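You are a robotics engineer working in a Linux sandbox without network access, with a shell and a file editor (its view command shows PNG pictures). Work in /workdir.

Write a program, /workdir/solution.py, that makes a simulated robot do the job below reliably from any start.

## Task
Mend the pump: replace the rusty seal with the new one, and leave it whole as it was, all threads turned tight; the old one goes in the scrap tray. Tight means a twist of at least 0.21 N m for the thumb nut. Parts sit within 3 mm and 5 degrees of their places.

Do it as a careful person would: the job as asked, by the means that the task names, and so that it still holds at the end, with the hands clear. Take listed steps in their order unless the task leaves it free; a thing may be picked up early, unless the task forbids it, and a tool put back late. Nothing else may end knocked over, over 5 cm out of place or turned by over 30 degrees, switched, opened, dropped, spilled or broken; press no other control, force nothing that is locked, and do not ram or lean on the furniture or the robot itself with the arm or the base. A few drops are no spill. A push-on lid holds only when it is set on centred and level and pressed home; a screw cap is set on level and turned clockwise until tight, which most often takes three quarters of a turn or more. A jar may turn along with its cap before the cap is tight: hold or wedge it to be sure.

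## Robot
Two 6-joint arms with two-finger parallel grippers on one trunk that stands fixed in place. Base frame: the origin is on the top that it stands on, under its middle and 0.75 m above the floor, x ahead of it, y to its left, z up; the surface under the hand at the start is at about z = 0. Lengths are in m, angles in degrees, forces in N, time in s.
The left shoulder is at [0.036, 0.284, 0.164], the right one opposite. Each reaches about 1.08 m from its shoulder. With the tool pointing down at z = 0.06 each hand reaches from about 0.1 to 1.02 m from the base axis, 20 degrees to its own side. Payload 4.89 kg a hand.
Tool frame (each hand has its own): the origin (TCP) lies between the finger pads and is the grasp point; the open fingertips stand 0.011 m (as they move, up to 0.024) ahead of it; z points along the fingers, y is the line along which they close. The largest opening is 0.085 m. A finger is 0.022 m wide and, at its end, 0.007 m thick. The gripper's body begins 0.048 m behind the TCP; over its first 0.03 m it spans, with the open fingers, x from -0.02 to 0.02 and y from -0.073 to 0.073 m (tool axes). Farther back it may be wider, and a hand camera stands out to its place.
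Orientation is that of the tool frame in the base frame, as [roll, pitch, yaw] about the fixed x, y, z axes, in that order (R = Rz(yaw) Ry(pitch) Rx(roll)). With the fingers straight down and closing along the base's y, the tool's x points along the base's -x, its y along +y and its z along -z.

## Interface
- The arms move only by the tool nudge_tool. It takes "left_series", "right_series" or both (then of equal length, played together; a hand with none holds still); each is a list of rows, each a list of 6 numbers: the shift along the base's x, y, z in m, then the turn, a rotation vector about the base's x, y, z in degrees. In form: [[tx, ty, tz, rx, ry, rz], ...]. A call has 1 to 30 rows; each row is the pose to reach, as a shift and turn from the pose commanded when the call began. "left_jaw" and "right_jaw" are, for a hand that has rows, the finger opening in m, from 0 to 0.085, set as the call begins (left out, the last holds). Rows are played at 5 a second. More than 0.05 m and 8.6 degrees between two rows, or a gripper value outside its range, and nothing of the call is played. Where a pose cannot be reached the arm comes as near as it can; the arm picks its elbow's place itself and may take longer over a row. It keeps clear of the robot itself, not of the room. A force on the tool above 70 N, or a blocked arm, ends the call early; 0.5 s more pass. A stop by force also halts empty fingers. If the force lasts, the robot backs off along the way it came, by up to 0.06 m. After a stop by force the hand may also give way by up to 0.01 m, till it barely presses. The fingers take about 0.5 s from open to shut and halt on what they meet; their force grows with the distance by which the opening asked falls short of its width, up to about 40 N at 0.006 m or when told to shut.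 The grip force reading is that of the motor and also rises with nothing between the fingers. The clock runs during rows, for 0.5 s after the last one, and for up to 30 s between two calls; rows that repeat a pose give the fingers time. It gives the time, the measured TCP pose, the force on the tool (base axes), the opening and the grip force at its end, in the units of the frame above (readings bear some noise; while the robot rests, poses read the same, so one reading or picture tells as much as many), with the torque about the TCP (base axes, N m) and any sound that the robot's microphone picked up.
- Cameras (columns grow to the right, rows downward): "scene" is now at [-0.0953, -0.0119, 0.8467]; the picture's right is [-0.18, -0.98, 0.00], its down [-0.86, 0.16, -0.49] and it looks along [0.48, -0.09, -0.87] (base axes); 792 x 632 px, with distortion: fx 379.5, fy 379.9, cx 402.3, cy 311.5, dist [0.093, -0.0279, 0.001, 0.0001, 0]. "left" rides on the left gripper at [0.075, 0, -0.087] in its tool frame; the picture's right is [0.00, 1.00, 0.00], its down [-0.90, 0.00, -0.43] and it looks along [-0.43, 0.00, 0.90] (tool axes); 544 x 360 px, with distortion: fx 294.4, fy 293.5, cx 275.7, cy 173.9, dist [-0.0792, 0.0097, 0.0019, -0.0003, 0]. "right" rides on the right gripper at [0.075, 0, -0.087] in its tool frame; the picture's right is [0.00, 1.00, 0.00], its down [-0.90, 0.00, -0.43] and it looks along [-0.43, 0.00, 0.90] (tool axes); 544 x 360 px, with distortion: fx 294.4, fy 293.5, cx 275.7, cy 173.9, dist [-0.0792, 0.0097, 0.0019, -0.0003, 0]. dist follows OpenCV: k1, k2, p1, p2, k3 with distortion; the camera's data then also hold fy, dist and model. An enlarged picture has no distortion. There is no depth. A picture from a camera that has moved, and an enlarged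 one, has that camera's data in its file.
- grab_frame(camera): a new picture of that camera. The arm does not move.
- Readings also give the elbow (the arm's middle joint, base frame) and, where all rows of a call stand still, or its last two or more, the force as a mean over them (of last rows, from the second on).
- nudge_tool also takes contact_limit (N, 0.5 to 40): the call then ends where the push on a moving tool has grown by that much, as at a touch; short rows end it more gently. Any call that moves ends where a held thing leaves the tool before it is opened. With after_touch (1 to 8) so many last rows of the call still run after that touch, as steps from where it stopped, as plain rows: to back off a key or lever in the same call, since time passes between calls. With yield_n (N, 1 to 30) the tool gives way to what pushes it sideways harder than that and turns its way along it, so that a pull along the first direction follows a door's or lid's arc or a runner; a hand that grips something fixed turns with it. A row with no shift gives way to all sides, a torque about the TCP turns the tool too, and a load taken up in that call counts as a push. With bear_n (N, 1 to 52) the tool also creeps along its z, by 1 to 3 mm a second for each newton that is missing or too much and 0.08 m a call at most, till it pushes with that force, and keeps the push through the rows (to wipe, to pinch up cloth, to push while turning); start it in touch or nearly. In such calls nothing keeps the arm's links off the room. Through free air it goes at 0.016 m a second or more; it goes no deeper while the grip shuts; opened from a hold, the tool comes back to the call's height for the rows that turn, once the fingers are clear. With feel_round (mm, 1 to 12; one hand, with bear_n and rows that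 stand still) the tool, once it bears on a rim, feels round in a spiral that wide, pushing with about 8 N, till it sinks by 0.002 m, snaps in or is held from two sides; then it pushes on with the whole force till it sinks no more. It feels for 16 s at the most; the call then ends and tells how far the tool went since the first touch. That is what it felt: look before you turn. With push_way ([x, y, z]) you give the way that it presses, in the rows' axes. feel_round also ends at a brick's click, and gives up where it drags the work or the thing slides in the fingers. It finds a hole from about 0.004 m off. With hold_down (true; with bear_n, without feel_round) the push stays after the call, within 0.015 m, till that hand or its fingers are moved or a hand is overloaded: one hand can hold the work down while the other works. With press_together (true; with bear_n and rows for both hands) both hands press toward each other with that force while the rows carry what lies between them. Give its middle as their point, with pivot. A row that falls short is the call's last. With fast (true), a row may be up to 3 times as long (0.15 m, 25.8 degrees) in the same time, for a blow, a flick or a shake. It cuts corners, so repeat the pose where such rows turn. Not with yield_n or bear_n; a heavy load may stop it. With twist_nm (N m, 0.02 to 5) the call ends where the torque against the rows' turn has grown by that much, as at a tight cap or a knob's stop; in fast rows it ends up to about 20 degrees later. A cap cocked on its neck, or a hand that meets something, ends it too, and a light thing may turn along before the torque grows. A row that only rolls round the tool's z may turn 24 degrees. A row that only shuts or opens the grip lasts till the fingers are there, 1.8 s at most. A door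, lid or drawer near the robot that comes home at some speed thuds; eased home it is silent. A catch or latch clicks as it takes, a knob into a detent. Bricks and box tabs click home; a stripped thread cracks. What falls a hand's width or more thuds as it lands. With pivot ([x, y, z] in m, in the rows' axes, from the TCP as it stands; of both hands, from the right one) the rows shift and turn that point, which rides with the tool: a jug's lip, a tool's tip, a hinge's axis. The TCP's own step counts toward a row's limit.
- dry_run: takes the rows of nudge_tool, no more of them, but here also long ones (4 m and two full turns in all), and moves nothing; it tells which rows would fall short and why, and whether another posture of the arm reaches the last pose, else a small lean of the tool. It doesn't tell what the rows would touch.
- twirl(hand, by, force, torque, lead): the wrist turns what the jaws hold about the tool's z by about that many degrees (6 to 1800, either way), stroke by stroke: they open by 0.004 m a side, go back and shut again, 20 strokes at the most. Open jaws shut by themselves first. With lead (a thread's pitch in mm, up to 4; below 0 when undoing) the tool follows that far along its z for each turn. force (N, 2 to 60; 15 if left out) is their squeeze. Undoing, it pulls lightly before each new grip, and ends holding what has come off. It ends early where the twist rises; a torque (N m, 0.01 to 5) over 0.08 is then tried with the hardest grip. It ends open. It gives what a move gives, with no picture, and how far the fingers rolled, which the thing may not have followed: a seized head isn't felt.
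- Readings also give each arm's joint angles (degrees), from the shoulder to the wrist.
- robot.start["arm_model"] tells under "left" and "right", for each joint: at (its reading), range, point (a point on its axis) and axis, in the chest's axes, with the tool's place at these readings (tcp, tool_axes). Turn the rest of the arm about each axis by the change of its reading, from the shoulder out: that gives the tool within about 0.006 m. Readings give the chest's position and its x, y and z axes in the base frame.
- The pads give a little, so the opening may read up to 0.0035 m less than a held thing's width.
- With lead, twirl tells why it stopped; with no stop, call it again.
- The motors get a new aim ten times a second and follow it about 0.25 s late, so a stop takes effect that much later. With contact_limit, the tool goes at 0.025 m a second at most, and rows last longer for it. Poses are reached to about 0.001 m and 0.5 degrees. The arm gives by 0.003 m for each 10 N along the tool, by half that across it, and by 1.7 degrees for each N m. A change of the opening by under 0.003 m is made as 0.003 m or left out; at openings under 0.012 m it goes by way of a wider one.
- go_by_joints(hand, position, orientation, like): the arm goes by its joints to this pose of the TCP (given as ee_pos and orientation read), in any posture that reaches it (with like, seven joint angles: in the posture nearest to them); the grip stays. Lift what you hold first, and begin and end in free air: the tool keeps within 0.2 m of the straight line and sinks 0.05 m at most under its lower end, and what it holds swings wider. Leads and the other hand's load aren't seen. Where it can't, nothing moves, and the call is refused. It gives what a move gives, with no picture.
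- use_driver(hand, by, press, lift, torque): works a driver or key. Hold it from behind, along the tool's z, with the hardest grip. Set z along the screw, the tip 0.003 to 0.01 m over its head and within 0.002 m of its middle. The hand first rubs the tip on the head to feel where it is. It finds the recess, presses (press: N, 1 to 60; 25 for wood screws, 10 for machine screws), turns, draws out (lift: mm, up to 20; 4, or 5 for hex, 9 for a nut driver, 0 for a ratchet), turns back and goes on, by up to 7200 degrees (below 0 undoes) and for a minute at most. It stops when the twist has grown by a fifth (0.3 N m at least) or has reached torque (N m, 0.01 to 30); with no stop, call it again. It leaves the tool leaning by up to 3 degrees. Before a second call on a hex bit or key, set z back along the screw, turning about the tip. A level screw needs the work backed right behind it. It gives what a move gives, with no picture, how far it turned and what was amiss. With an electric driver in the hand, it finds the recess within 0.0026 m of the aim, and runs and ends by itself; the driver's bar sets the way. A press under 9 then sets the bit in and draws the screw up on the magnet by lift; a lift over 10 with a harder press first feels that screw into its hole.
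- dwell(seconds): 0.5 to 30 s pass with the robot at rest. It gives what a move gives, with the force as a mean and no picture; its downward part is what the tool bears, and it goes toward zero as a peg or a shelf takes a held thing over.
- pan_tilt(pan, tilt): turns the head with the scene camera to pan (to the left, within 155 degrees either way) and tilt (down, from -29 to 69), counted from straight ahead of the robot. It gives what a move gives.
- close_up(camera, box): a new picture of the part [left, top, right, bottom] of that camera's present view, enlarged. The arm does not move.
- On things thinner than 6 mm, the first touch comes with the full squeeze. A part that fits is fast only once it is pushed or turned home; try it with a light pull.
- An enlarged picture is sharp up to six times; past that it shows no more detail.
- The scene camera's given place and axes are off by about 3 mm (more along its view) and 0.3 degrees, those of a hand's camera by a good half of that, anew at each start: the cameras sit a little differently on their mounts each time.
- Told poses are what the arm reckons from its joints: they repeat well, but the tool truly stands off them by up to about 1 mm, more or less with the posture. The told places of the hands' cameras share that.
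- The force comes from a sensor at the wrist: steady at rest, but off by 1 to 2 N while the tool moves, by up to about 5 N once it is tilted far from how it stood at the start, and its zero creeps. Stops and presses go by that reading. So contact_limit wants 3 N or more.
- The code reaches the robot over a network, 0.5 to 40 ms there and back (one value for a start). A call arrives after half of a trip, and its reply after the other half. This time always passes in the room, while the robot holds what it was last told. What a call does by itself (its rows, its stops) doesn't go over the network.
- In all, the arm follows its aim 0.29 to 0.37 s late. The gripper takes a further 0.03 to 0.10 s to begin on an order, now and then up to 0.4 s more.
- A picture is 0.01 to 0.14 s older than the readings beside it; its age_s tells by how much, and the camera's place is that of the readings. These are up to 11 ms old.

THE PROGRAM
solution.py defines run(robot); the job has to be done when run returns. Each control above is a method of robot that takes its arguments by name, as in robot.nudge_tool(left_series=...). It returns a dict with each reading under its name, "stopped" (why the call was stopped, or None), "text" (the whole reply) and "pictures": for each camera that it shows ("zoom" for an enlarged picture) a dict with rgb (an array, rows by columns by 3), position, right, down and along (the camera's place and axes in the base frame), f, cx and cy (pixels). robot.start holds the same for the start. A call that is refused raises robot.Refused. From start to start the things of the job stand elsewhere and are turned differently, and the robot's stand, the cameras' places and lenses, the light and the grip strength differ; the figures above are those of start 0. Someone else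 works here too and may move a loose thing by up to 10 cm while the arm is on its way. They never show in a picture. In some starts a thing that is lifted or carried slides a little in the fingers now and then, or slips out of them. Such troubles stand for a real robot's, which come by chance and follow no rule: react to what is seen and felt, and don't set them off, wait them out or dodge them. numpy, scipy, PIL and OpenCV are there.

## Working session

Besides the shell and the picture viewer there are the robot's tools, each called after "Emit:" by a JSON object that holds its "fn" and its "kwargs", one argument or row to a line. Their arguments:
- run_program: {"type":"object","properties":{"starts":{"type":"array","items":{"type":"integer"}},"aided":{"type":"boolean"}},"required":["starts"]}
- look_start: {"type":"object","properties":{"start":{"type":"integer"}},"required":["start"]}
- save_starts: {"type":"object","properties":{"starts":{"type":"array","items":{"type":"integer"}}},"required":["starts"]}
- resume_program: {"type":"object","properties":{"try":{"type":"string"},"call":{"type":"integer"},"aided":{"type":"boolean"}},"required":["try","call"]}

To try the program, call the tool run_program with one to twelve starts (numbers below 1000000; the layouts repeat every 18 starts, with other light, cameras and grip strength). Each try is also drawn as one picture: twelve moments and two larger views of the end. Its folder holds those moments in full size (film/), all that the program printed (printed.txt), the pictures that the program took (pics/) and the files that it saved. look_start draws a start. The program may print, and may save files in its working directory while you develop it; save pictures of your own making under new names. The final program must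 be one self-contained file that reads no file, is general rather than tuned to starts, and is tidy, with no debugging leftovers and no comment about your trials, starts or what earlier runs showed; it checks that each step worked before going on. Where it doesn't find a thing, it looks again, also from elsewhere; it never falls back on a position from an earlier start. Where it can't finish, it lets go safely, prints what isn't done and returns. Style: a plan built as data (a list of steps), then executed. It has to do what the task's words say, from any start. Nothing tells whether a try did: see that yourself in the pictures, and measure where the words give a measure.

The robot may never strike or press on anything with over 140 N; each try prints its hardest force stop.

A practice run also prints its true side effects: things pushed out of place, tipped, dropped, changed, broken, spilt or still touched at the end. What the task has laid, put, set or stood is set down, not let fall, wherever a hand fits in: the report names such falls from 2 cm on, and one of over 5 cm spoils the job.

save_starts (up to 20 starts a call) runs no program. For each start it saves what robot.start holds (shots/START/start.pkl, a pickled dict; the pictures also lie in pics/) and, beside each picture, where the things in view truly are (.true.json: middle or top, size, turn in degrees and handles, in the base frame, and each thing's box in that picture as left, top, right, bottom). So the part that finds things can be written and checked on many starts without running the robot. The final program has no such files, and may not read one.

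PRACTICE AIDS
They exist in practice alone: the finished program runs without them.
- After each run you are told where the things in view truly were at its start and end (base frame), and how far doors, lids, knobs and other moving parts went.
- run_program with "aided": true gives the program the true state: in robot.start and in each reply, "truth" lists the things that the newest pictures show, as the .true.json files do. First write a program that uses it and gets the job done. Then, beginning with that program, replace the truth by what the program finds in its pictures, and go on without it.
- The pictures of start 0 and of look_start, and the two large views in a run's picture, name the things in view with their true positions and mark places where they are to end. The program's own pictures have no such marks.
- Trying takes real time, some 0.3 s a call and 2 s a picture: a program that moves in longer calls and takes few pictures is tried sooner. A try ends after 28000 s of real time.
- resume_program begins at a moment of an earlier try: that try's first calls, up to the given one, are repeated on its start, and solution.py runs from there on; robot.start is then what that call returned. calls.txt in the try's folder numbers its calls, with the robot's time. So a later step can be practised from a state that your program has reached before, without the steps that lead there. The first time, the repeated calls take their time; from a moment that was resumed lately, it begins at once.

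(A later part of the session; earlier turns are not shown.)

```bash
cd /workdir; sed -n 330,610p dev/p5_job.py; cat dev/inject.py dev/harness.py dev/trace.py dev/plain.py
```

```text
        """Bear on the held part for as long as it gives way; says whether the tool has come down to that height."""
        hand, before = self.hand, np.inf
        while height < hand.pose.p[2] < before - 0.001:
            before = hand.pose.p[2]
            hand.bear(8, **search)
            self.check(stop_expected=True)
            search = {}
        return hand.pose.p[2] <= height

    def insert(self, part, rise=0.0, slack=0.002):
        """Lower the held part into its place, till it rests within the slack of that much above it."""
        hand, bench = self.hand, self.bench

        def tool_at(spin):
            return (bench.pump * part.seat * standing(rise * UP, spin)) * self.grip.inverse()

        spins = np.arange(-180.0, 180.0, 15.0) if not part.symmetry else np.array([0.0, -1, 1]) * part.symmetry
        clear = (STUD_TOP + 0.006 - part.seat.p[2] - rise) * UP
        hover = clear + 0.022 * UP
        options = [(0.02 * abs(spin), tool_at(spin)) for spin in spins]
        chosen = self.choose(options, part.jaw, lambda pose: pose.shifted(hover))
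        spin = next(spin for spin, (_, pose) in zip(spins, options) if pose is chosen)
        self.travel(tool_at(spin).shifted(hover))
        for _ in range(3):
            view, exact = self.check_grip()
            if not exact:
                break
            bench.fit_pump([view], 0.0003, (1.2, 0.7, 0.5, 0.4), others=[(part.shape, view.tool * self.grip)])
            goal = tool_at(spin)
            self.go(goal.shifted(clear), step=0.012)
            self.feel(goal.shifted(-0.008 * UP), 8)
            if self.sinks(goal.p[2] + slack) or self.sinks(goal.p[2] + slack, feel_round=3):
                return
            self.go(hand.aim.shifted((goal.p + hover - hand.aim.p)[2] * UP), step=0.01)
        self.set_down(bench.free_spots(part))
        raise Trouble(f"the {part.name} did not go into its place")

    def over_stud(self, nut, roll):
        """The tool's pose for turning a nut where it now sits on its stud."""
        stud = (self.bench.pump * nut.seat).p
        return self.hand.shape.rolled(at_height(stud, nut.pose.p[2] + nut.tips + tip_reach(nut.width)), -UP, roll)

    def stroke(self, nut, angle, **options):
        """Grip the nut and turn it clockwise by that angle, following its thread; returns how far it went."""
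        roll, lead = self.hand.roll, PITCH if angle < 0 or nut.pose.p[2] > nut.seat.p[2] else 0.0
        self.hand.spin(angle, 0.0, lead, **options)
        nut.pose = nut.pose.shifted(-lead * (self.hand.roll - roll) / 360 * UP)
        return self.hand.roll - roll

    # ---- the steps of the plan

    def clear_view(self):
        """Swing the idle left arm aside."""
        self.left.move(self.left.shape.rolled(np.array([0.2, 0.9, 0.45]), -UP, 60.0))
        self.bench.fixtures += self.left.shape.solids(self.left.pose, self.left.gap)

    def survey(self):
        """Find the pump, the tray and the new seal, and true the camera's seat against the pump."""
        bench, views = self.bench, []
        self.eye.mount = Pose(np.zeros(3))
        for lookout in LOOKOUTS:
            views += self.look_from(self.poses_around(lookout))
            if views:
                self.eye.balance(views)
                if bench.find_pump(views) and bench.find_tray(views):
                    break
        else:
            raise Trouble("the pump or the scrap tray was not found")
        bench.chart_room(views)
        bench.fit_pump(views, 0.004, (8, 6, 4, 3, 2))
        close = self.look_at_pump(0.3, (0, 120, 240)) + self.look_at_pump(0.225, (60, 180, 300))
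        for reaches in ((5, 4, 3, 2, 1.2), (2, 1.2, 0.7, 0.5, 0.4)):
            fit = bench.fit_pump(close + views, 0.003, reaches, mount_slack=(0.002, 0.2))
            if not fit:
                raise Trouble("the pump could not be made out")
            self.eye.mount = self.eye.mount * fit.mount
            bench.fit_pump(close, 0.002, (4, 2, 1.2, 0.7, 0.5, 0.4), TWISTS)
        seal = bench.parts["new seal"]
        if any(bench.confirm(seal, views, standing(at_height(place, 0.0))) for place in bench.sightings(seal, views)):
            seal.state = RESTING
        else:
            self.search(seal)

    def unscrew(self, nut):
        hand = self.hand
        if nut.state == LOST:
            self.search(nut)
        if self.held is not nut and self.bench.on_stud(nut):
            self.close_in(nut, self.over_stud(nut, ROLL_LIMIT), nut.jaw)
            nut.state, top = RESTING, nut.seat.p[2] + THREAD
            for _ in range(12):
                self.stroke(nut, -ROLL_LIMIT - hand.roll)
                if nut.pose.p[2] > top - 0.0008 and self.comes_off():
                    break
                hand.set_jaw(nut.width + 0.009)
                hand.spin(ROLL_LIMIT - hand.roll, None)
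            else:
                raise Trouble(f"{nut.name} does not come off")
            self.held, nut.state = nut, HELD
            self.grip = hand.aim.inverse() * standing(hand.aim.p - (nut.tips + tip_reach(nut.width)) * UP)
            self.lift()
        self.lay_aside(nut)

    def comes_off(self, pull=0.0024):
        """Pull lightly at what is in the fingers; if it stays fast the hand goes back."""
        hand = self.hand
        hand.play([np.zeros(6)] * 2)
        start, height = hand.aim, hand.pose.p[2]
        hand.move(start.shifted(pull * UP), rest=2)
        if hand.pose.p[2] > height + 0.0006:
            return True
        hand.move(start, rest=0)
        return False

    def lay_aside(self, part):
        self.take(part)
        self.set_down(self.bench.free_spots(part))
        self.check_pump()

    def pull_off(self, cap):
        hand = self.hand
        if self.sits(cap):
            self.close_in(cap, *self.best_grasp(cap))
            self.grasp(cap)
            start, force = hand.aim, hand.force[2]
            for pull in np.arange(0.003, 0.0161, 0.001):
                hand.move(start.shifted(pull * UP), rest=2)
                self.check()
                if force - hand.force[2] < 4 or hand.pose.p[2] > start.p[2] + 0.003:
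                    break
            if force - hand.force[2] >= 4:
                self.go(start, step=0.002)
                self.release(SEATED)
                raise Trouble("the shaft cap does not come off")
            self.lift()
        self.lay_aside(cap)

    def look_for_tray(self):
        """Bring the tray's place up to date; returns the views that show it."""
        for station in (at_height(self.bench.tray.p, 0.3), *LOOKOUTS):
            views = self.look_from(self.poses_around(station, (HOME_YAW - 90, HOME_YAW, HOME_YAW + 90)))
            if self.bench.find_tray(views):
                return views
        raise Trouble("the scrap tray was not found")

    def in_scrap(self, seal):
        views = self.look_for_tray()
        if seal.state == LOST or seal.state == RESTING and not self.bench.confirm(seal, views):
            seal.state = LOST
            self.search(seal)
        return seal.state == RESTING and self.bench.in_tray(seal)

    def scrap(self, seal):
        if self.in_scrap(seal):
            return
        self.take(seal)
        spots = np.array(sorted(grid(0.023, 0.015), key=np.linalg.norm)) + TRAY_FLOOR * UP
        self.set_down(list(self.bench.tray.apply(spots)), leans=(0, -15, 15, -30, 30))
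        if not self.in_scrap(seal):
            raise Trouble("the rusty seal is not in the tray")
        self.check_pump()

    def fit(self, part):
        if self.sits(part):
            return
        self.take_square(part)
        self.insert(part)
        self.release(LOST)
        self.check_pump(part)

    def press_on(self, cap):
        """Slip the cap on the shaft, press it home with the shut fingers and try it with a light pull."""
        if not self.sits(cap):
            self.take_square(cap)
            self.insert(cap, slack=0.0035)
            self.release(LOST)
        top = self.best_grasp(cap)[0].backed(cap.height - cap.tips)
        self.travel(top.backed(0.015), jaw=0.0)
        self.feel(top.backed(-0.025), 40)
        self.go(top.backed(0.03))
        self.check_pump(cap)
        self.close_in(cap, *self.best_grasp(cap))
        self.grasp(cap)
        loose = self.comes_off(0.002)
        self.release(SEATED)
        if loose:
            raise Trouble("the shaft cap does not hold")

    def screw_on(self, nut):
        hand = self.hand
        if nut.state == LOST:
            self.search(nut)
        if self.held is nut or not self.bench.on_stud(nut):
            self.take_square(nut)
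            self.insert(nut, rise=THREAD, slack=0.003)
            self.release(RESTING)
            nut.pose = self.bench.pump * nut.seat.shifted(THREAD * UP)
        self.close_in(nut, self.over_stud(nut, -ROLL_LIMIT), nut.jaw)
        nut.state = RESTING
        for _ in range(14):
            if nut.pose.p[2] > nut.seat.p[2] + 0.0016:
                turned = self.stroke(nut, ROLL_LIMIT - hand.roll, twist_nm=TIGHT)
            else:
                turned = self.stroke(nut, min(ROLL_LIMIT - hand.roll, 280), rate=10.0, twist_nm=TIGHT)
            tight = "torque" in (hand.stopped or "") and turned < 45
            hand.set_jaw(nut.width + 0.009)
            if tight:
                break
            hand.spin(-ROLL_LIMIT - hand.roll, None)
        self.go(hand.aim.backed(0.05), step=0.015)
        if tight and nut.pose.p[2] > nut.seat.p[2] + 0.002:
            self.unscrew(nut)
            raise Trouble(f"{nut.name} bound on its thread and was taken off again")
        self.check_pump(nut)
        if not tight:
            nut.state = RESTING
            raise Trouble(f"{nut.name} does not get tight")

    def withdraw(self):
        self.travel(self.hand.shape.rolled(np.array([0.35, -0.2, 0.43]), -UP, 0.0), jaw=0.085)

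    def lower(self):
        """Set the held part down on whatever is under the hand."""
        self.feel(Pose(at_height(self.hand.aim.p, 0.0), self.hand.aim.R), 4, step=0.005)
        self.release(LOST)

    def give_up(self):
        """Set down what is held and get the hand clear."""
        for action in (lambda: self.held and self.set_down(self.bench.free_spots(self.held)),
                       lambda: self.held and self.lower(),
                       lambda: self.held or self.withdraw()):
            with contextlib.suppress(Trouble, self.hand.robot.Refused):
                action()


def make_plan(mechanic):
    """The job as a list of steps, each as (what it does, action, parts it handles)."""
    part = mechanic.bench.parts
    nuts = [part[f"nut {k}"] for k in (1, 2, 3)]
    return [("swing the left arm aside", mechanic.clear_view, []),
            ("find the pump and the scrap tray", mechanic.survey, []),
            *[(f"unscrew {nut.name}", mechanic.unscrew, [nut]) for nut in nuts],
            ("take off the cover", mechanic.lay_aside, [part["cover"]]),
            ("take out the diffuser", mechanic.lay_aside, [part["diffuser"]]),
            ("pull off the shaft cap", mechanic.pull_off, [part["shaft cap"]]),
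            ("take out the impeller", mechanic.lay_aside, [part["impeller"]]),
            ("put the rusty seal in the scrap tray", mechanic.scrap, [part["rusty seal"]]),
            ("fit the new seal", mechanic.fit, [part["new seal"]]),
            ("fit the impeller", mechanic.fit, [part["impeller"]]),
            ("press on the shaft cap", mechanic.press_on, [part["shaft cap"]]),
            ("fit the diffuser", mechanic.fit, [part["diffuser"]]),
            ("fit the cover", mechanic.fit, [part["cover"]]),
            *[(f"screw {nut.name} tight", mechanic.screw_on, [nut]) for nut in nuts],
            ("see that the rusty seal still lies in the tray", mechanic.scrap, [part["rusty seal"]]),
            ("draw the hand clear", mechanic.withdraw, [])]


def run(robot):
    mechanic = Mechanic(robot)
    plan = make_plan(mechanic)
    for number, (task, action, parts) in enumerate(plan):
        for attempt in range(TRIES):
            try:
                if attempt:
                    mechanic.take_stock()
                action(*parts)
                break
            except (Trouble, robot.Refused) as trouble:
                print(f"{task}: {trouble}")
        else:
            mechanic.give_up()
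            print("Not done: " + "; ".join(step[0] for step in plan[number:]) + ".")
            return
    print("The pump is mended.")


# ---- practice drops (development only): the fingers are opened for a moment while a part is carried
_INJ = dict(left=None, count=0, rng=None, skipped=[])
_lift = Mechanic.lift
def _lift2(self):
    rng = _INJ['rng'] = _INJ['rng'] or np.random.default_rng(int(np.asarray(self.hand.robot.start['pictures']['right']['rgb']).sum()))
    high = self.hand.aim.p[2] > 0.1
    if _INJ['count'] < 5 and rng.random() < (0.36 if high else 0.24):
        _INJ['left'] = rng.uniform(0.018, 0.05) if rng.random() < 0.3 else rng.uniform(0.05, 0.3) if high else rng.uniform(0.2, 0.48)
    return _lift(self)
Mechanic.lift = _lift2
_play = Hand.play
def _play2(self, rows, jaw=None, **options):
    m = _R[-1]
    if not m.held: _INJ['left'] = None
    if _INJ['left'] is not None:
        way = np.cumsum(np.linalg.norm(np.diff(np.array([np.zeros(6)] + list(rows))[:, :3], axis=0), axis=1))
        if way[-1] >= _INJ['left']:
            k = int(np.searchsorted(way, _INJ['left'])); _INJ['left'] = None; _INJ['count'] += 1
            _play(self, rows[:k + 1], jaw, **options)
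            note('INJECT drop', m.held.name, _mm((self.pose * m.grip).p))
            _play(self, [np.zeros(6)], min(self.gap + 0.012, 0.085)); _play(self, [np.zeros(6)], 0.0)
            self.stopped = 'practice drop'
            return self.stopped
        _INJ['left'] -= way[-1]
    return _play(self, rows, jaw, **options)
Hand.play = _play2
def print(*a):
    note('PRINT', *a)
    if a not in _said and 'slipped' not in a[0]: _bi.print(a[0][:90])
    _said.append(a)
_make_plan2 = make_plan
def make_plan(m):
    def tolerant(task, action):
        fails = []
        def f(*a):
            if any(p in _INJ['skipped'] for p in a): return
            try: return action(*a)
            except Trouble as e:
                if 'slipped' not in str(e): fails.append(e)
                if len(fails) < 4 and 'not found' not in str(e): raise
                print('SKIP ' + task + ': ' + str(e)); _INJ['skipped'] += a
                if len(_INJ['skipped']) > 2 or not a or m.held: raise RuntimeError('dev: gave up')
        return f
    return [(t, tolerant(t, a), p) for t, a, p in _make_plan2(m)]


# ================= development harness (not part of the final program)
import pickle as _pickle, time as _time, traceback as _tb, builtins as _bi
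_T0 = _time.time(); _LIMIT = 13000; _PICS = 560
def note(*a):
    with open('log.txt', 'a') as f: _bi.print(*a, file=f)
def _things(o):
    t = o.get('truth')
    return (t['things'] if isinstance(t, dict) else t) or []
class _Spy:
    def __init__(s, robot):
        s._r = robot; s.start = robot.start; s.Refused = robot.Refused; s.n = 0; s.pics = 0; s.dry = 0; s.truth = []; s.last = robot.start
        s._keep('start', {}, robot.start)
    def _keep(s, name, k, o):
        o = dict(o)
        if o.get('pictures'):
            o['pictures'] = {c: {a: b for a, b in p.items() if a != 'rgb'} for c, p in o['pictures'].items()}
        with open('replies.pkl', 'ab') as f: _pickle.dump((name, k, o), f)
    def __getattr__(s, name):
        fn = getattr(s._r, name)
        def call(**k):
            t = _time.time()
            if t - _T0 > _LIMIT or s.pics > _PICS: raise RuntimeError('dev limit')
            try: o = fn(**k)
            except s.Refused as e:
                note('  REFUSED', name, e); s._keep(name, k, {'refused': str(e)}); raise
            s.n += 1
            if name != 'dry_run': s._keep(name, k, o)
            if 'time' in o: s.last = o
            if name in ('close_up', 'grab_frame'):
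                s.pics += 1; s.truth = _things(o)
                note('  #%d picture %d %s %s' % (s.n, s.pics, name, k))
            elif name == 'dry_run':
                s.dry += 1
                for a in o:
                    if 'short' in a: note('  dry', str(o[a])[str(o[a]).find('('):][:150])
            else:
                h = k.get('hand') or ('left' if 'left_series' in k else 'right')
                rows = k.get(h + '_series', [])
                extra = {a: b for a, b in k.items() if 'series' not in a}
                snd = [l for l in o['text'].split('\n') if 'sound' in l or 'hear' in l]
                note('  #%d t=%.0f(%.0fs) %s %s n=%d %s | p %s o %s F %s T %s gap %s %s q6 %s%s%s' % (s.n, o['time'], _time.time() - t, h[0], name[:5], len(rows), extra, o[h + '_ee_pos'], o[h + '_orientation'], o[h + '_ft_force'], o[h + '_ft_torque'], o[h + '_finger_gap'], o[h + '_finger_force'], o[h + '_joint angles'][6], ' STOP ' + o['stopped'][:110] if o['stopped'] else '', ' ' + str(snd) if snd else ''))
            return o
        return call
_plain_run = run
def run(robot):
    try: _plain_run(_Spy(robot))
    except Exception:
        note(_tb.format_exc()); _bi.print(_tb.format_exc()[-150:])


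# ---- tracing of the vision results (development only)
_R = [None]; _fits = []
_said = []
def print(*a):
    note('PRINT', *a)
    if a not in _said: _bi.print(a[0][:110])
    _said.append(a)
    if _said.count(a) >= 3: raise RuntimeError('dev: same trouble thrice')
def _mm(v): return (np.array(v) * 1000).round(1).tolist()
_NAMES = {'cover': 'pump cover', 'diffuser': 'diffuser plate'}
def _true(part, pose):
    name = 'thumb nut' if 'nut' in part.name else _NAMES.get(part.name, part.name)
    c = pose.apply(part.height / 2 * UP)
    xs = sorted((x for x in _R[0].truth if x['name'] == name), key=lambda x: np.linalg.norm(np.array(x['centre']) - c))
    return 'TRUE %s tilt %s yaw %s' % (xs[0]['centre'], xs[0].get('tilt'), xs[0]['yaw']) if xs else ''
_fit_edges = fit_edges
def fit_edges(*a, **k):
    f = _fit_edges(*a, **k); _fits.append(f); del _fits[:-40]; return f
def _wrap(cls, name, after):
    fn = getattr(cls, name)
    def w(self, *a, **k):
        t = _time.time(); r = fn(self, *a, **k); after(self, r, *a, **k)
        if _time.time() - t > 6 and cls is Bench: note('   SLOW', name, round(_time.time() - t))
        return r
    setattr(cls, name, w)
def _confirm(s, r, part, views, *a, **k):
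    f = _fits[-1]; note('   confirm', part.name, r, _mm(f.pose.p), 'tilt %.1f yaw %.1f share %.2f n %d col %.2f' % (f.pose.tilt, f.pose.yaw, f.share, sum(f.counts), part.colour_share(views, f.pose, s.bodies(but=part))), _true(part, f.pose))
_wrap(Bench, 'confirm', _confirm)
_wrap(Bench, 'fit_pump', lambda s, r, views, *a, **k: note('   pump', bool(r), _mm((r or _fits[-1]).pose.p)[:2], 'yaw %.2f share %.2f worst %.2f n %d views %d' % ((r or _fits[-1]).pose.yaw, (r or _fits[-1]).share, (r or _fits[-1]).worst, sum((r or _fits[-1]).counts), len(views)), ('mount %s %s' % (_mm(r.mount.p), turn_between(np.eye(3), r.mount.R).round(2))) if r and k.get('mount_slack') else ''))
_wrap(Bench, 'find_pump', lambda s, r, *a: note('   find_pump', r, s.pump and (_mm(s.pump.p), s.pump.yaw)))
_wrap(Eye, 'balance', lambda s, r, *a: note('   cast', s.cast.round(3)))
_wrap(Bench, 'chart_room', lambda s, r, *a: note('   backdrop', len(s.backdrop), [_mm(c.cell_contents.p) for f in s.backdrop for c in f.__closure__ if isinstance(c.cell_contents, Pose)]))
_wrap(Bench, 'sightings', lambda s, r, part, *a: note('   sightings', part.name, [_mm(p) for p in r]))
_wrap(Bench, 'find_tray', lambda s, r, *a: note('   tray', r, s.tray and (_mm(s.tray.p), s.tray.yaw)))
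_wrap(Mechanic, 'check_grip', lambda s, r: note('   grip', s.held.name, '' if r[1] else 'SLID', _mm(s.grip.p), 'tilt %.1f' % s.grip.tilt, 'steady %.2f slid %.2f n %d' % (_fits[-2].share, _fits[-1].share, sum(_fits[-2].counts)), 'slid at', _mm((r[0].tool.inverse() * _fits[-1].pose).p), 'world', _mm((r[0].tool * s.grip).p), _true(s.held, r[0].tool * s.grip)))
_wrap(Mechanic, 'grasp', lambda s, r, part: note('   grasped', part.name, _mm(s.grip.p), 'tilt %.1f' % s.grip.tilt))
_wrap(Mechanic, 'choose', lambda s, r, *a: note('   chose', _mm(r.p), 'yaw %.0f lean %.0f' % (r.yaw, 180 - r.tilt), 'dry', _R[0].dry))
_make_plan = make_plan
def make_plan(m):
    _R[0] = m.hand.robot; _R.append(m)
    def logged(task, action):
        def f(*a): note('STEP', task); return action(*a)
        return f
    return [(t, logged(t, a), p) for t, a, p in _make_plan(m)]


def print(*a):
    note('PRINT', *a)
    if a not in _said: _bi.print(a[0][:100])
    _said.append(a)
```

```bash
cd /workdir; python dev/drops.py 017 2>&1 | cut -c1-230
```

```text
== 396
  nut 3 at [275.5 -56.2 222.0] pump 144 99. -> [273.6 -56.8 0.0] tilt 0.0 TRUE [0.274 -0.056 0.008] tilt 0 []
  diffuser at [209.9 0.2 246.3] pump 144 98. -> [317.5 -71.9 21.6] tilt 179.5  ['SKIP', 'the fingers cannot get at ']
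  impeller at [198.0 4.8 231.2] pump 144 99. -> [201.1 -8.4 19.9] tilt 179.4 TRUE [0.202 -0.007 0.01] tilt 180 ['SKIP', 'the fingers cannot get at ']
  shaft cap at [190.6 40.4 206.7] pump 144 99. -> [142.1 -4.1 13.7] tilt 179.8 TRUE [0.143 -0.003 0.007] tilt 180 []
  shaft cap at [282.2 -81.8 55.9] pump 144 99. -> [299.4 -84.1 -0.2] tilt 9.5 TRUE [0.299 -0.084 0.007] tilt 0 [' is not where it was']
== 398
  impeller at REAL pump 194 99. -> [194.4 99.7 136.7] tilt 0.2 TRUE [0.195 0.1 0.147] tilt 0 []
  new seal at [194.7 99.8 161.1] pump 194 99. -> [194.5 99.5 125.1] tilt 0.7 TRUE [0.195 0.1 0.131] tilt 0 ['the held thing left the tool; the commanded pose is now the measured one)']
  shaft cap at [287.2 -51.4 206.3] pump 194 99. -> [287.2 -51.8 0.0] tilt 0.0 TRUE [0.288 -0.052 0.007] tilt 0 []
  nut 3 at REAL pump 195 99. -> [332.9 -107.7 0.0] tilt 0.0 TRUE [0.333 -0.107 0.008] tilt 0 []
  nut 3 at [191.4 21.2 231.6] pump 195 99. -> [57.4 44.9 13.8] tilt 92.3 TRUE [0.05 0.041 0.013] tilt 90 ['SKIP', 'the fingers cannot get at ']
== 399
  impeller at [220.7 79.7 236.4] pump 194 149 -> [372.5 144.7 19.6] tilt 179.2  ['SKIP', 'the fingers cannot get at ']
  rusty seal at [194.8 150.1 169.8] pump 194 149 -> [194.7 149.8 124.8] tilt 0.3 TRUE [0.091 -0.117 0.01] tilt 0 []
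  diffuser at [266.8 -22.8 256.1] pump 194 149 -> [266.5 -23.2 0.0] tilt 0.0  []
  cover at [417.9 1.3 281.6] pump 194 149 -> [422.4 -0.5 0.0] tilt 0.0  []
  nut 1 at REAL pump 194 149 -> [335.3 -25.8 0.0] tilt 0.0  []
  nut 2 at [322.3 -146.5 222.1] pump 194 149 -> [321.5 -146.5 0.0] tilt 0.0  []
== 401
  nut 3 at REAL pump 195 99. -> [164.3 45.9 168.6] tilt 1.4 TRUE [0.164 0.046 0.177] tilt 0 []
  diffuser at [195.0 99.4 221.7] pump 195 99. -> [194.9 99.3 146.9] tilt 0.1 TRUE [0.195 0.099 0.158] tilt 0 []
  shaft cap at [369.7 -34.0 212.1] pump 195 99. -> [369.3 -34.1 0.0] tilt 0.0 TRUE [0.369 -0.034 0.007] tilt 0 []
  impeller at [224.5 -11.7 237.3] pump 195 99. -> [82.6 0.6 20.2] tilt 179.6 TRUE [0.082 0.001 0.01] tilt 180 ['SKIP', 'the fingers cannot get at ']
  rusty seal at [195.0 99.6 165.9] pump 195 99. -> [195.0 99.4 124.9] tilt 0.4 TRUE [0.195 0.1 0.131] tilt 0 []
  rusty seal at [195.6 98.0 224.8] pump 195 99. -> [195.3 99.6 124.9] tilt 0.6 TRUE [0.195 0.1 0.131] tilt 0 []
== 404
  diffuser at [194.7 100.0 183.7] pump 194 99. -> [195.1 99.6 147.1] tilt 0.1 TRUE [0.195 0.1 0.158] tilt 0 []
  shaft cap at [294.2 40.9 213.0] pump 194 100 -> [294.3 40.3 0.0] tilt 0.0 TRUE [0.294 0.041 0.007] tilt 0 []
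  impeller at [194.6 100.0 237.2] pump 194 100 -> [194.3 100.0 137.2] tilt 0.0 TRUE [0.195 0.1 0.147] tilt 0 []
  rusty seal at [197.7 63.4 225.6] pump 194 100 ->  TRUE [0.202 0.081 0.131] tilt 180 ['SKIP']
  new seal at [431.3 -156.3 206.6] pump 194 99. -> [397.5 -99.0 12.0] tilt 89.8 TRUE [0.401 -0.104 0.012] tilt 90 [' did not go into its place', 'SKIP']
== 405
  cover at REAL pump 194 98. -> [403.2 11.6 0.0] tilt 0.0 TRUE [0.412 0.017 0.022] tilt 0 []
  diffuser at [229.6 35.5 247.2] pump 194 98. -> [242.1 -123.8 21.7] tilt 179.7  ['SKIP', 'the fingers cannot get at ']
  new seal at [111.9 -54.3 231.0] pump 194 98. -> [111.3 -55.1 0.0] tilt 0.0 TRUE [0.345 -0.209 0.006] tilt 0 ['something is in the way of ']
  nut 1 at REAL pump 194 98. -> [350.0 -65.3 0.0] tilt 0.0 TRUE [0.351 -0.064 0.008] tilt 0 []
== 406
  nut 1 at [276.3 65.1 221.7] pump 195 99. -> [276.5 65.8 0.0] tilt 0.0 TRUE [0.276 0.066 0.008] tilt 0 []
  nut 2 at [202.6 80.5 246.2] pump 195 99. -> [264.8 -33.5 0.0] tilt 0.0 TRUE [0.265 -0.033 0.008] tilt 0 []
  nut 3 at [188.6 23.1 221.6] pump 194 99. -> [112.5 17.3 16.3] tilt 175.7 TRUE [0.113 0.017 0.008] tilt 180 [' is not where it was']
  nut 3 at [203.0 -51.3 147.0] pump 195 99. -> [224.1 -46.9 0.0] tilt 0.0 TRUE [0.224 -0.047 0.008] tilt 0 []
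  cover at [194.7 98.7 241.3] pump 195 99. -> [194.9 100.6 153.4] tilt 0.1 TRUE [0.204 0.101 0.176] tilt 0 []
  nut 2 at REAL pump 195 100 -> [368.3 -95.4 0.0] tilt 0.0 TRUE [0.368 -0.095 0.008] tilt 0 [' did not go into its place']
  nut 2 at REAL pump 195 100 -> [348.9 -71.3 0.0] tilt 0.0 TRUE [0.349 -0.071 0.008] tilt 0 []
== 407
  nut 2 at [114.9 104.3 194.7] pump 145 50. -> [115.2 104.5 168.8] tilt 1.5 TRUE [0.114 0.104 0.177] tilt 0 []
  diffuser at [288.8 -15.9 247.0] pump 145 50. -> [282.4 -8.4 0.0] tilt 0.0 TRUE [0.281 -0.009 0.011] tilt 0 []
  new seal at [180.1 44.8 231.4] pump 145 50. ->  TRUE [0.163 0.044 0.131] tilt 180 ['SKIP']
  shaft cap at [257.1 -26.4 206.2] pump 146 50. -> [259.5 -27.6 0.0] tilt 0.0 TRUE [0.258 -0.028 0.007] tilt 0 []
  nut 2 at REAL pump 146 50. -> [322.4 -145.6 0.0] tilt 0.0 TRUE [0.321 -0.146 0.008] tilt 0 []
== 409
  nut 2 at [255.4 2.5 246.8] pump 195 149 -> [255.7 1.9 0.0] tilt 0.0 TRUE [0.254 0.002 0.008] tilt 0 []
  impeller at [234.4 44.9 236.6] pump 196 149 -> [237.7 20.9 20.1] tilt 179.5 TRUE [0.237 0.021 0.01] tilt 180 ['SKIP', 'the fingers cannot get at ']
  nut 2 at [282.1 -54.2 256.0] pump 196 150 -> [272.8 -101.1 0.0] tilt 0.0 TRUE [0.272 -0.101 0.008] tilt 0 []
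== 410
  nut 3 at [237.8 -91.5 221.2] pump 145 -0. -> [237.8 -92.2 0.0] tilt 0.0 TRUE [0.237 -0.092 0.008] tilt 0 []
  cover at [244.0 -51.8 279.0] pump 145 -0. -> [422.5 -121.9 10.1] tilt 8.6 TRUE [0.424 -0.114 0.033] tilt 9 []
  diffuser at [145.1 -0.6 178.7] pump 145 -0. -> [144.3 -0.1 146.8] tilt 0.2 TRUE [0.144 0.0 0.158] tilt 0 []
  diffuser at [370.8 -1.9 49.9] pump 145 -0. -> [370.6 -1.5 0.0] tilt 0.0 TRUE [0.37 -0.001 0.011] tilt 0 []
== 411
  nut 2 at REAL pump 194 149 -> [163.7 203.3 168.7] tilt 1.0 TRUE [0.164 0.204 0.177] tilt 0 []
  nut 3 at [177.5 79.6 222.0] pump 194 149 -> [302.2 -10.2 15.9] tilt 179.4 TRUE [0.302 -0.01 0.008] tilt 180 []
  diffuser at [194.7 150.0 167.6] pump 194 149 -> [194.4 149.8 146.9] tilt 0.1 TRUE [0.195 0.15 0.158] tilt 0 []
  impeller at [272.7 -60.0 236.9] pump 194 149 -> [282.4 -70.0 0.0] tilt 0.0 TRUE [0.283 -0.07 0.01] tilt 0 []
  nut 1 at REAL pump 194 149 -> [378.2 -90.5 13.2] tilt 90.1 TRUE [0.384 -0.085 0.013] tilt 90 []
  nut 1 at [367.8 -98.2 231.5] pump 194 149 -> [368.0 -99.0 0.0] tilt 0.0 TRUE [0.368 -0.099 0.008] tilt 0 []
  nut 1 at REAL pump 194 149 -> [368.4 -96.3 0.0] tilt 0.0 TRUE [0.369 -0.096 0.008] tilt 0 []
  nut 2 at [295.7 -87.2 256.6] pump 194 149 -> [289.9 -130.5 15.8] tilt 178.8 TRUE [0.29 -0.132 0.008] tilt 179 []
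== 412
  nut 1 at [273.1 29.5 221.7] pump 195 50. -> [315.8 -223.3 15.7] tilt 179.0 TRUE [0.315 -0.223 0.008] tilt 180 []
  nut 2 at [283.8 -25.1 246.2] pump 195 50. -> [284.2 -25.0 0.0] tilt 0.0 TRUE [0.283 -0.025 0.008] tilt 0 []
  nut 2 at [283.6 -24.5 23.5] pump 195 50. -> [284.4 -24.6 0.0] tilt 0.0 TRUE [0.283 -0.025 0.008] tilt 0 []
  nut 2 at [283.7 -23.9 45.1] pump 195 50. -> [284.5 -24.6 0.0] tilt 0.0 TRUE [0.283 -0.025 0.008] tilt 0 []
  cover at [230.5 -16.5 279.0] pump 195 50. -> [260.4 -83.0 42.5] tilt 135.7 TRUE [0.277 -0.071 0.033] tilt 136 ['SKIP', 'the fingers cannot get at ']
```

```bash
cd /workdir; ls runs | tr '\n' ' '; cat dev/lg.py dev/tr.sh dev/ed.py dev/ev.py dev/mont.py dev/t15.py
```

```text
002_start1 003_start0 004_start4 005_start4 006_start4 006_start6 006_start7 006_start9 007_start10 007_start4 007_start5 007_start6 007_start7 007_start8 007_start9 008_start4 008_start7 008_start9 009_start18 009_start19 009_start20 009_start21 009_start22 009_start23 009_start25 009_start29 009_start30 009_start32 009_start33 009_start34 010_start37 010_start40 010_start42 010_start44 010_start46 010_start47 010_start49 010_start53 010_start55 010_start58 010_start60 010_start66 011_start0 011_start11 011_start14 011_start16 011_start19 011_start2 011_start3 011_start30 011_start33 011_start4 011_start5 011_start7 012_start0 012_start11 012_start14 012_start2 012_start21 012_start5 013_start109 013_start112 013_start114 013_start115 013_start116 013_start117 013_start118 013_start120 013_start121 013_start123 013_start124 013_start125 014_start112 014_start116 014_start117 014_start121 014_start123 014_start2 015_start198 015_start199 015_start200 015_start201 015_start203 015_start204 015_start205 015_start208 015_start209 015_start211 015_start212 015_start215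 016_start300 016_start301 016_start302 016_start303 016_start304 016_start305 016_start306 016_start307 016_start308 016_start309 016_start310 016_start311 017_start396 017_start398 017_start399 017_start401 017_start404 017_start405 017_start406 017_start407 017_start409 017_start410 017_start411 017_start412 import sys,re
# lg.py run "from-regex" "to-regex" : compact log
run,a,b=sys.argv[1:4]; on=False; skip=int(sys.argv[4]) if len(sys.argv)>4 else 0
for l in open(f'/workdir/runs/{run}/log.txt'):
    if on and re.search(b,l): break
    if not on and re.search(a,l):
        if skip: skip-=1; continue
        on=True
    if on:
        l=re.sub(r"\(\d+s\) r nudge",'',l.rstrip()); l=re.sub(r"\{'camera.*",'',l).replace("'right_jaw'",'jaw').replace("'contact_limit'",'cl').replace(' {} |','').replace(', ',' ')
        l=re.sub(r' o \[(\S+) (\S+) (\S+)\]',lambda m:' o[%.1f %s %s]'%(((float(m[1]))%360-180),m[2],m[3]),l)
        if ' picture ' in l and '-p' not in sys.argv: continue
        print(l[:215])
#!/bin/bash
# tr.sh run "regex" before after : condensed log around a trouble
grep -vE "dry \(|tray True|SLOW| picture " runs/$1/log.txt | grep -E "^   |PRINT|INJ|STEP|contact_limit': [0-9]*\}.*STOP|jaw': 0.0\}|heard" | sed -e 's/STOP stopped in row \([0-9]*\)[^[]*/STOP \1 /' -e 's/ F \[.*gap/ gap/' -e 's/confirm/cf/' -e 's/ tilt/ t/g' -e 's/ yaw/ y/g' -e 's/([0-9]*s) r nudge//' -e "s/'contact_limit'/cl/" -e "s/'right_jaw'/jaw/" -e 's/, / /g' | cut -c1-160 | grep -E -m${5:-1} -B$3 -A$4 "$2"
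def edit(f,*pairs):
    s=open(f).read()
    for a,b in pairs:
        assert s.count(a)==1,(f,a,s.count(a))
        s=s.replace(a,b)
    open(f,'w').write(s)
def between(f,a,b,new):
    s=open(f).read(); i=s.index(a); j=s.index(b,i); open(f,'w').write(s[:i]+new+s[j:])
P1,P2,P3,P4,P5=['/workdir/dev/'+n+'.py' for n in ('p1_geom','p2_vision','p3_hand','p4_bench','p5_job')]
# offline access to a full run: list of (view, following log line)
import sys,re,glob,json; sys.path.insert(0,'/workdir/dev')
exec(open('/workdir/dev/vis.py').read()); exec(open('/workdir/dev/p3_hand.py').read()); exec(open('/workdir/dev/p4_bench.py').read())
def run_items(run):
    run='/workdir/runs/'+run; L=open(run+'/log.txt').read().split('\n'); mount=I
    for l in L:
        m=re.search(r'mount (\[.*?\]) \[(.*?)\]',l)
        if m: mount=mount*Pose(np.array(eval(m[1]))/1000,turn(np.array(m[2].split(),float)))
    R=load(run); s=R[0][2]; p=dict(s['pictures']['right'],rgb=np.zeros((4,4,3)))
    tool=Pose(np.array(s['right_ee_pos']),Rotation.from_euler('xyz',s['right_orientation'],degrees=True).as_matrix())
    seat=tool.inverse()*View(p,I,I,0).camera; pics=[]; gap=.085
    for n,a,o in R:
        if 'right_finger_gap' in o: gap=o['right_finger_gap']
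        if n in('grab_frame','close_up'): pics.append((list(o['pictures'].values())[0],gap,things(o)))
    def view(k):
        p,gap,T=pics[k-1]; p=rgb(p); v=View(p,seat,mount,gap); v.raw=p['rgb']; v.things=T; return v
    items=[]; k=0
    for l in L:
        m=re.search(r' picture (\d+)',l)
        if m: k=int(m[1])
        elif not l.startswith('  #'): items.append((k,l))
    return view,items
import sys,cv2,numpy as np
def mont(fs,cols,out='v/a.png',w=None):
    ims=[]
    for f in fs:
        im=cv2.imread(f) if isinstance(f,str) else f
        if w: im=cv2.resize(im,(w,int(w*im.shape[0]/im.shape[1])),interpolation=cv2.INTER_AREA)
        if isinstance(f,str): cv2.putText(im,f.split('/')[-1][:-4],(5,15),0,0.5,(255,255,255),1)
        ims.append(im)
    H=max(i.shape[0] for i in ims); W=max(i.shape[1] for i in ims)
    ims=[np.pad(i,((0,H-i.shape[0]),(0,W-i.shape[1]),(0,0))) for i in ims]
    while len(ims)%cols: ims.append(np.zeros_like(ims[0]))
    cv2.imwrite(out,np.vstack([np.hstack(ims[i:i+cols]) for i in range(0,len(ims),cols)]))
if __name__=='__main__': mont(sys.argv[2:],int(sys.argv[1]))
# can fallen parts be grasped?
import pickle,time,sys
for n in ('p1_geom','p2_vision','p3_hand','p4_bench','p5_job'): exec(open(f'/workdir/dev/{n}.py').read())
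class R:
    Refused=KeyError; start=pickle.load(open('/workdir/shots/0/start.pkl','rb'))
    def dry_run(s,**k): return {}
rng=np.random.default_rng(0)
def setup(off,px=0.195,py=0.1):
    m=Mechanic(R()); b=m.bench; b.place_pump(standing([px,py,0])); b.tray=standing([0.21,-0.23,0],90)
    for n in off: b.parts[n].state=LOST
    return m
def put(q,xy,z,tilt):
    Rm=turn(tilt*heading(rng.uniform(0,360))); q.pose=Pose(np.r_[xy,0]-Rm@q.middle,Rm); q.pose=q.pose.shifted((z-q.lowest(q.pose))*UP); q.state=RESTING
def attempt(m,q):
    t=time.time()
    try: g,j=m.best_grasp(q); l=(g.inverse()*q.pose); return '%s/%d/%d'%('w' if j==q.jaw else 'n',180-g.tilt,1000*l.apply(q.shape[q.handle,4:].mean()*UP)[0])+('f' if abs(l.R[1,2])>.7 else '')
    except Trouble: return 'X(%.0fs)'%(time.time()-t)
allp=['nut 1','nut 2','nut 3','cover','diffuser','shaft cap','impeller','rusty seal']
for name,off,z,rs in (('rusty seal',allp,0.125,(0.018,0.021,0.0238)),('shaft cap',allp[:6],0.149,(0.0215,0.027,0.033))):
  for tilt in (0,90,180):
    for r in rs:
        out=[]
        for a in (0,100,200,290):
            m=setup(off); q=m.bench.parts[name]; put(q,m.bench.pump.p[:2]+r*heading(a)[:2],z,tilt); out.append(attempt(m,q))
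        print(name,tilt,r,*out)
```

```bash
cd /workdir; grep -n "PRINT\|STEP" runs/017_start412/log.txt | cut -c1-160 | tail -32; dev/tr.sh 017_start412 "nut 3 is not where" 12 10 1
```

```text
471:PRINT take off the cover: the cover slipped out of the fingers
478:STEP take off the cover
505:PRINT take off the cover: the fingers cannot get at the cover
512:STEP take off the cover
539:PRINT take off the cover: the fingers cannot get at the cover
546:STEP take off the cover
573:PRINT take off the cover: the fingers cannot get at the cover
580:STEP take off the cover
607:PRINT SKIP take off the cover: the fingers cannot get at the cover
608:STEP take out the diffuser
634:PRINT take out the diffuser: something is in the way of the diffuser
635:STEP take out the diffuser
655:STEP pull off the shaft cap
696:STEP take out the impeller
733:STEP put the rusty seal in the scrap tray
799:STEP fit the new seal
835:STEP fit the impeller
870:STEP press on the shaft cap
930:STEP fit the diffuser
965:STEP screw nut 1 tight
1064:STEP screw nut 2 tight
1136:STEP screw nut 3 tight
1143:PRINT screw nut 3 tight: the nut 3 is not where it was
1151:STEP screw nut 3 tight
1190:PRINT screw nut 3 tight: the nut 3 is not where it was
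1198:STEP screw nut 3 tight
1237:PRINT screw nut 3 tight: the nut 3 is not where it was
1245:STEP screw nut 3 tight
1285:PRINT SKIP screw nut 3 tight: the nut 3 is not where it was
1286:STEP see that the rusty seal still lies in the tray
1297:STEP draw the hand clear
1300:PRINT The pump is mended.
  #1153 t=1560 n=16 {'twist_nm': 0.3 jaw: 0.0} | p [0.1646 0.1043 0.1934] o [179.9 -0.1 76.2] gap 0.0273 35.7 q6 168.0
  #1156 t=1569 n=16 {'twist_nm': 0.3 jaw: 0.0} | p [0.1646 0.1043 0.1919] o [180.0 0.0 76.2] gap 0.0273 35.9 q6 168.0
  #1159 t=1579 n=16 {'twist_nm': 0.3 jaw: 0.0} | p [0.1645 0.1043 0.1911] o [179.9 -0.1 76.1] gap 0.0276 35.3 q6 168.2
  #1162 t=1588 n=16 {'twist_nm': 0.3 jaw: 0.0} | p [0.1643 0.1037 0.1893] o [-180.0 0.0 76.0] gap 0.026 35.4 q6 168.1
  #1165 t=1597 n=16 {'twist_nm': 0.3 jaw: 0.0} | p [0.1644 0.1035 0.1887] o [179.9 -0.2 76.0] gap 0.0281 36.0 q6 168.2
  #1168 t=1606 n=29 {'twist_nm': 0.3 jaw: 0.0} | p [0.1646 0.1044 0.1874] o [180.0 0.3 -97.4] gap 0.026 35.7 q6 -18.4 STOP 17 
  #1171 t=1611 n=29 {'twist_nm': 0.3 jaw: 0.0} | p [0.165 0.1044 0.1869] o [-179.8 -0.1 36.5] gap 0.026 35.7 q6 -152.4 STOP 4 
   pump True [195.7 50.2] y -0.02 share 0.62 worst 0.60 n 1610 views 2 
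   cf nut 2 True [164.8 104.2 161.2] t 1.4 y -0.0 share 0.88 n 197 col 0.96 TRUE [0.164 0.104 0.169] t 0 y 106.0
STEP screw nut 3 tight
   chose [321.6 -57.8 27.0] y -150 lean 0 dry 352
   cf nut 3 False [321.6 -57.8 0.0] t 0.0 y 154.3 share 0.12 n 107 col 0.15 TRUE [0.321 -0.058 0.008] t 0 y -92.0
PRINT screw nut 3 tight: the nut 3 is not where it was
   pump True [195.5 50.2] y 0.02 share 0.60 worst 0.60 n 1524 views 2 
STEP screw nut 3 tight
   sightings nut 3 [[323.5 -59.5 10.0]]
   chose [285.9 -59.5 113.4] y 180 lean 20 dry 366
   chose [342.3 -92.1 113.4] y -60 lean 20 dry 369
   chose [342.3 -26.9 113.4] y 60 lean 20 dry 372
   cf nut 3 True [321.5 -58.2 0.0] t 0.0 y 154.3 share 0.52 n 303 col 0.65 TRUE [0.321 -0.058 0.008] t 0 y -92.0
   chose [321.5 -58.2 27.0] y -105 lean 0 dry 375
   cf nut 3 True [321.5 -57.9 0.0] t 0.0 y 154.3 share 0.62 n 106 col 0.75 TRUE [0.321 -0.058 0.008] t 0 y -92.0
   cf nut 3 False [321.4 -58.0 0.0] t 0.0 y 154.3 share 0.30 n 104 col 0.35 TRUE [0.321 -0.058 0.008] t 0 y -92.0
```

```bash
cd /workdir; grep -n "cover" runs/017_start410/log.txt | cut -c1-200 | head -40; dev/tr.sh 017_start410 "STEP fit the cover" 0 22 1
```

```text
264:STEP take off the cover
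270:   confirm cover True [145.4, -0.2, 154.0] tilt 0.0 yaw -0.1 share 0.76 n 680 col 0.97 TRUE [0.154, 0.0, 0.176] tilt 0 yaw -90.0
273:   confirm cover True [145.3, -0.1, 154.0] tilt 0.0 yaw -0.0 share 0.76 n 642 col 0.98 TRUE [0.154, 0.0, 0.176] tilt 0 yaw -90.0
276:   confirm cover True [145.1, -0.1, 154.0] tilt 0.0 yaw -0.0 share 0.76 n 602 col 0.92 TRUE [0.154, 0.0, 0.176] tilt 0 yaw -90.0
279:   confirm cover True [145.0, -0.2, 154.0] tilt 0.0 yaw -0.1 share 0.74 n 580 col 0.96 TRUE [0.154, 0.0, 0.176] tilt 0 yaw -90.0
280:   grasped cover [0.2, -0.3, 52.4] tilt 179.9
285:INJECT drop cover [244.0, -51.8, 279.0]
288:PRINT take off the cover: the cover slipped out of the fingers
295:STEP take off the cover
305:   sightings cover [[416.5, -122.5, 10.0], [169.0, -12.5, 186.0], [158.5, -248.5, 10.0]]
318:   confirm cover True [422.5, -121.9, 10.1] tilt 8.6 yaw -27.3 share 0.63 n 2095 col 0.90 TRUE [0.424, -0.114, 0.033] tilt 9 yaw 11.0
324:   confirm cover True [422.7, -121.9, 10.1] tilt 8.6 yaw -26.7 share 0.58 n 740 col 0.93 TRUE [0.424, -0.114, 0.033] tilt 9 yaw 11.0
327:   confirm cover True [422.6, -121.8, 10.1] tilt 8.6 yaw -26.6 share 0.56 n 682 col 0.93 TRUE [0.424, -0.114, 0.033] tilt 9 yaw 11.0
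330:   confirm cover True [422.7, -122.1, 10.1] tilt 8.6 yaw -26.9 share 0.55 n 634 col 0.87 TRUE [0.424, -0.114, 0.033] tilt 9 yaw 11.0
333:   confirm cover True [423.1, -122.4, 10.1] tilt 8.6 yaw -26.8 share 0.56 n 563 col 0.87 TRUE [0.424, -0.115, 0.033] tilt 9 yaw 11.0
334:   grasped cover [-0.4, -0.4, 52.4] tilt 179.9
341:   grip cover  [-0.2, -0.4, 52.0] tilt 179.9 steady 0.58 slid 0.59 n 565 slid at [0.0, -0.4, 51.7] world [473.5, -170.1, 50.2] TRUE [0.472, -0.161, 0.073] tilt 0 yaw 10.0
347:   confirm cover True [473.9, -169.8, 0.0] tilt 0.0 yaw -26.9 share 0.57 n 726 col 0.93 TRUE [0.472, -0.161, 0.022] tilt 0 yaw 10.0
861:STEP fit the cover
866:   confirm cover True [473.9, -169.8, 0.0] tilt 0.0 yaw -26.6 share 0.60 n 738 col 0.92 TRUE [0.472, -0.161, 0.022] tilt 0 yaw 10.0
869:   confirm cover True [473.8, -169.7, -0.0] tilt 0.0 yaw -25.9 share 0.57 n 693 col 0.93 TRUE [0.472, -0.161, 0.022] tilt 0 yaw 10.0
872:   confirm cover True [473.9, -169.8, 0.0] tilt 0.0 yaw -24.9 share 0.59 n 637 col 0.90 TRUE [0.472, -0.161, 0.022] tilt 0 yaw 10.0
875:   confirm cover True [473.7, -169.8, 0.0] tilt 0.0 yaw -24.8 share 0.59 n 576 col 0.91 TRUE [0.472, -0.161, 0.022] tilt 0 yaw 10.0
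876:   grasped cover [0.9, -0.3, 52.2] tilt 180.0
883:   grip cover  [0.9, -0.3, 52.1] tilt 179.9 steady 0.59 slid 0.60 n 577 slid at [0.9, -0.3, 52.1] world [145.6, -0.4, 206.6] TRUE [0.14, 0.007, 0.228] tilt 0 yaw 35.0
892:   grip cover  [1.0, -0.3, 49.5] tilt 180.0 steady 0.45 slid 0.59 n 568 slid at [1.0, -0.3, 49.5] world [145.0, -3.0, 206.6] TRUE [0.139, 0.004, 0.229] tilt 0 yaw 37.0
902:   grip cover  [0.5, 0.0, 49.6] tilt 179.5 steady 0.56 slid 0.58 n 569 slid at [0.4, 0.1, 49.8] world [148.3, -2.1, 202.9] TRUE [0.14, 0.006, 0.224] tilt 5 yaw 44.0
916:   confirm cover True [145.2, 0.3, 154.0] tilt 0.1 yaw 0.1 share 0.68 n 1305 col 0.93 TRUE [0.139, 0.007, 0.176] tilt 0 yaw 42.0
STEP fit the cover
   chose [473.9 -169.8 52.1] y 180 lean 0 dry 256
   cf cover True [473.9 -169.8 0.0] t 0.0 y -26.6 share 0.60 n 738 col 0.92 TRUE [0.472 -0.161 0.022] t 0 y 10.0
   cf cover True [473.8 -169.7 -0.0] t 0.0 y -25.9 share 0.57 n 693 col 0.93 TRUE [0.472 -0.161 0.022] t 0 y 10.0
   cf cover True [473.9 -169.8 0.0] t 0.0 y -24.9 share 0.59 n 637 col 0.90 TRUE [0.472 -0.161 0.022] t 0 y 10.0
  #877 t=1110 n=1 {jaw: 0.0} | p [0.4742 -0.1696 0.0522] o [180.0 0.0 -179.2] gap 0.0315 44.5 q6 14.3
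   cf cover True [473.7 -169.8 0.0] t 0.0 y -24.8 share 0.59 n 576 col 0.91 TRUE [0.472 -0.161 0.022] t 0 y 10.0
   grasped cover [0.9 -0.3 52.2] t 180.0
   chose [145.9 0.5 206.2] y -154 lean 0 dry 258
   grip cover  [0.9 -0.3 52.1] t 179.9 steady 0.59 slid 0.60 n 577 slid at [0.9 -0.3 52.1] world [145.6 -0.4 206.6] TRUE [0.14 0.007 0.228] t 0 y 35.0
   pump True [145.2 -0.3] y -0.08 share 0.74 worst 0.74 n 188 views 1 
  #887 t=1123 n=20 {cl: 8} | p [0.1458 0.0006 0.2313] o [180.0 0.1 -154.4] gap 0.0315 44.6 q6 34.7 STOP 6 
   grip cover  [1.0 -0.3 49.5] t 180.0 steady 0.45 slid 0.59 n 568 slid at [1.0 -0.3 49.5] world [145.0 -3.0 206.6] TRUE [0.139 0.004 0.229] t 0 y 37.0
   pump True [145.3 -0.3] y 0.02 share 0.74 worst 0.74 n 205 views 1 
  #894 t=1147 n=19 {cl: 8} | p [0.1455 0.0013 0.2287] o [-180.0 0.0 -153.5] gap 0.0311 44.5 q6 33.9 STOP 5 
   grip cover  [0.5 0.0 49.6] t 179.5 steady 0.56 slid 0.58 n 569 slid at [0.4 0.1 49.8] world [148.3 -2.1 202.9] TRUE [0.14 0.006 0.224] t 5 y 44.0
   pump True [145.4 -0.1] y -0.09 share 0.75 worst 0.75 n 297 views 1 
  #902 t=1170 n=19 {cl: 8} | p [0.1454 0.0005 0.2289] o [-179.0 0.2 -153.6] gap 0.0315 45.0 q6 34.5 STOP 5 
   pump True [145.3 0.3] y -0.04 share 0.66 worst 0.64 n 1856 views 2 
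   cf cover True [145.2 0.3 154.0] t 0.1 y 0.1 share 0.68 n 1305 col 0.93 TRUE [0.139 0.007 0.176] t 0 y 42.0
STEP screw nut 1 tight
   chose [369.4 -97.8 27.0] y 180 lean 0 dry 264
   cf nut 1 False [369.1 -97.7 0.0] t 0.0 y 139.1 share 0.06 n 107 col 0.36 TRUE [0.382 -0.105 0.008] t 0 y -138.0
```

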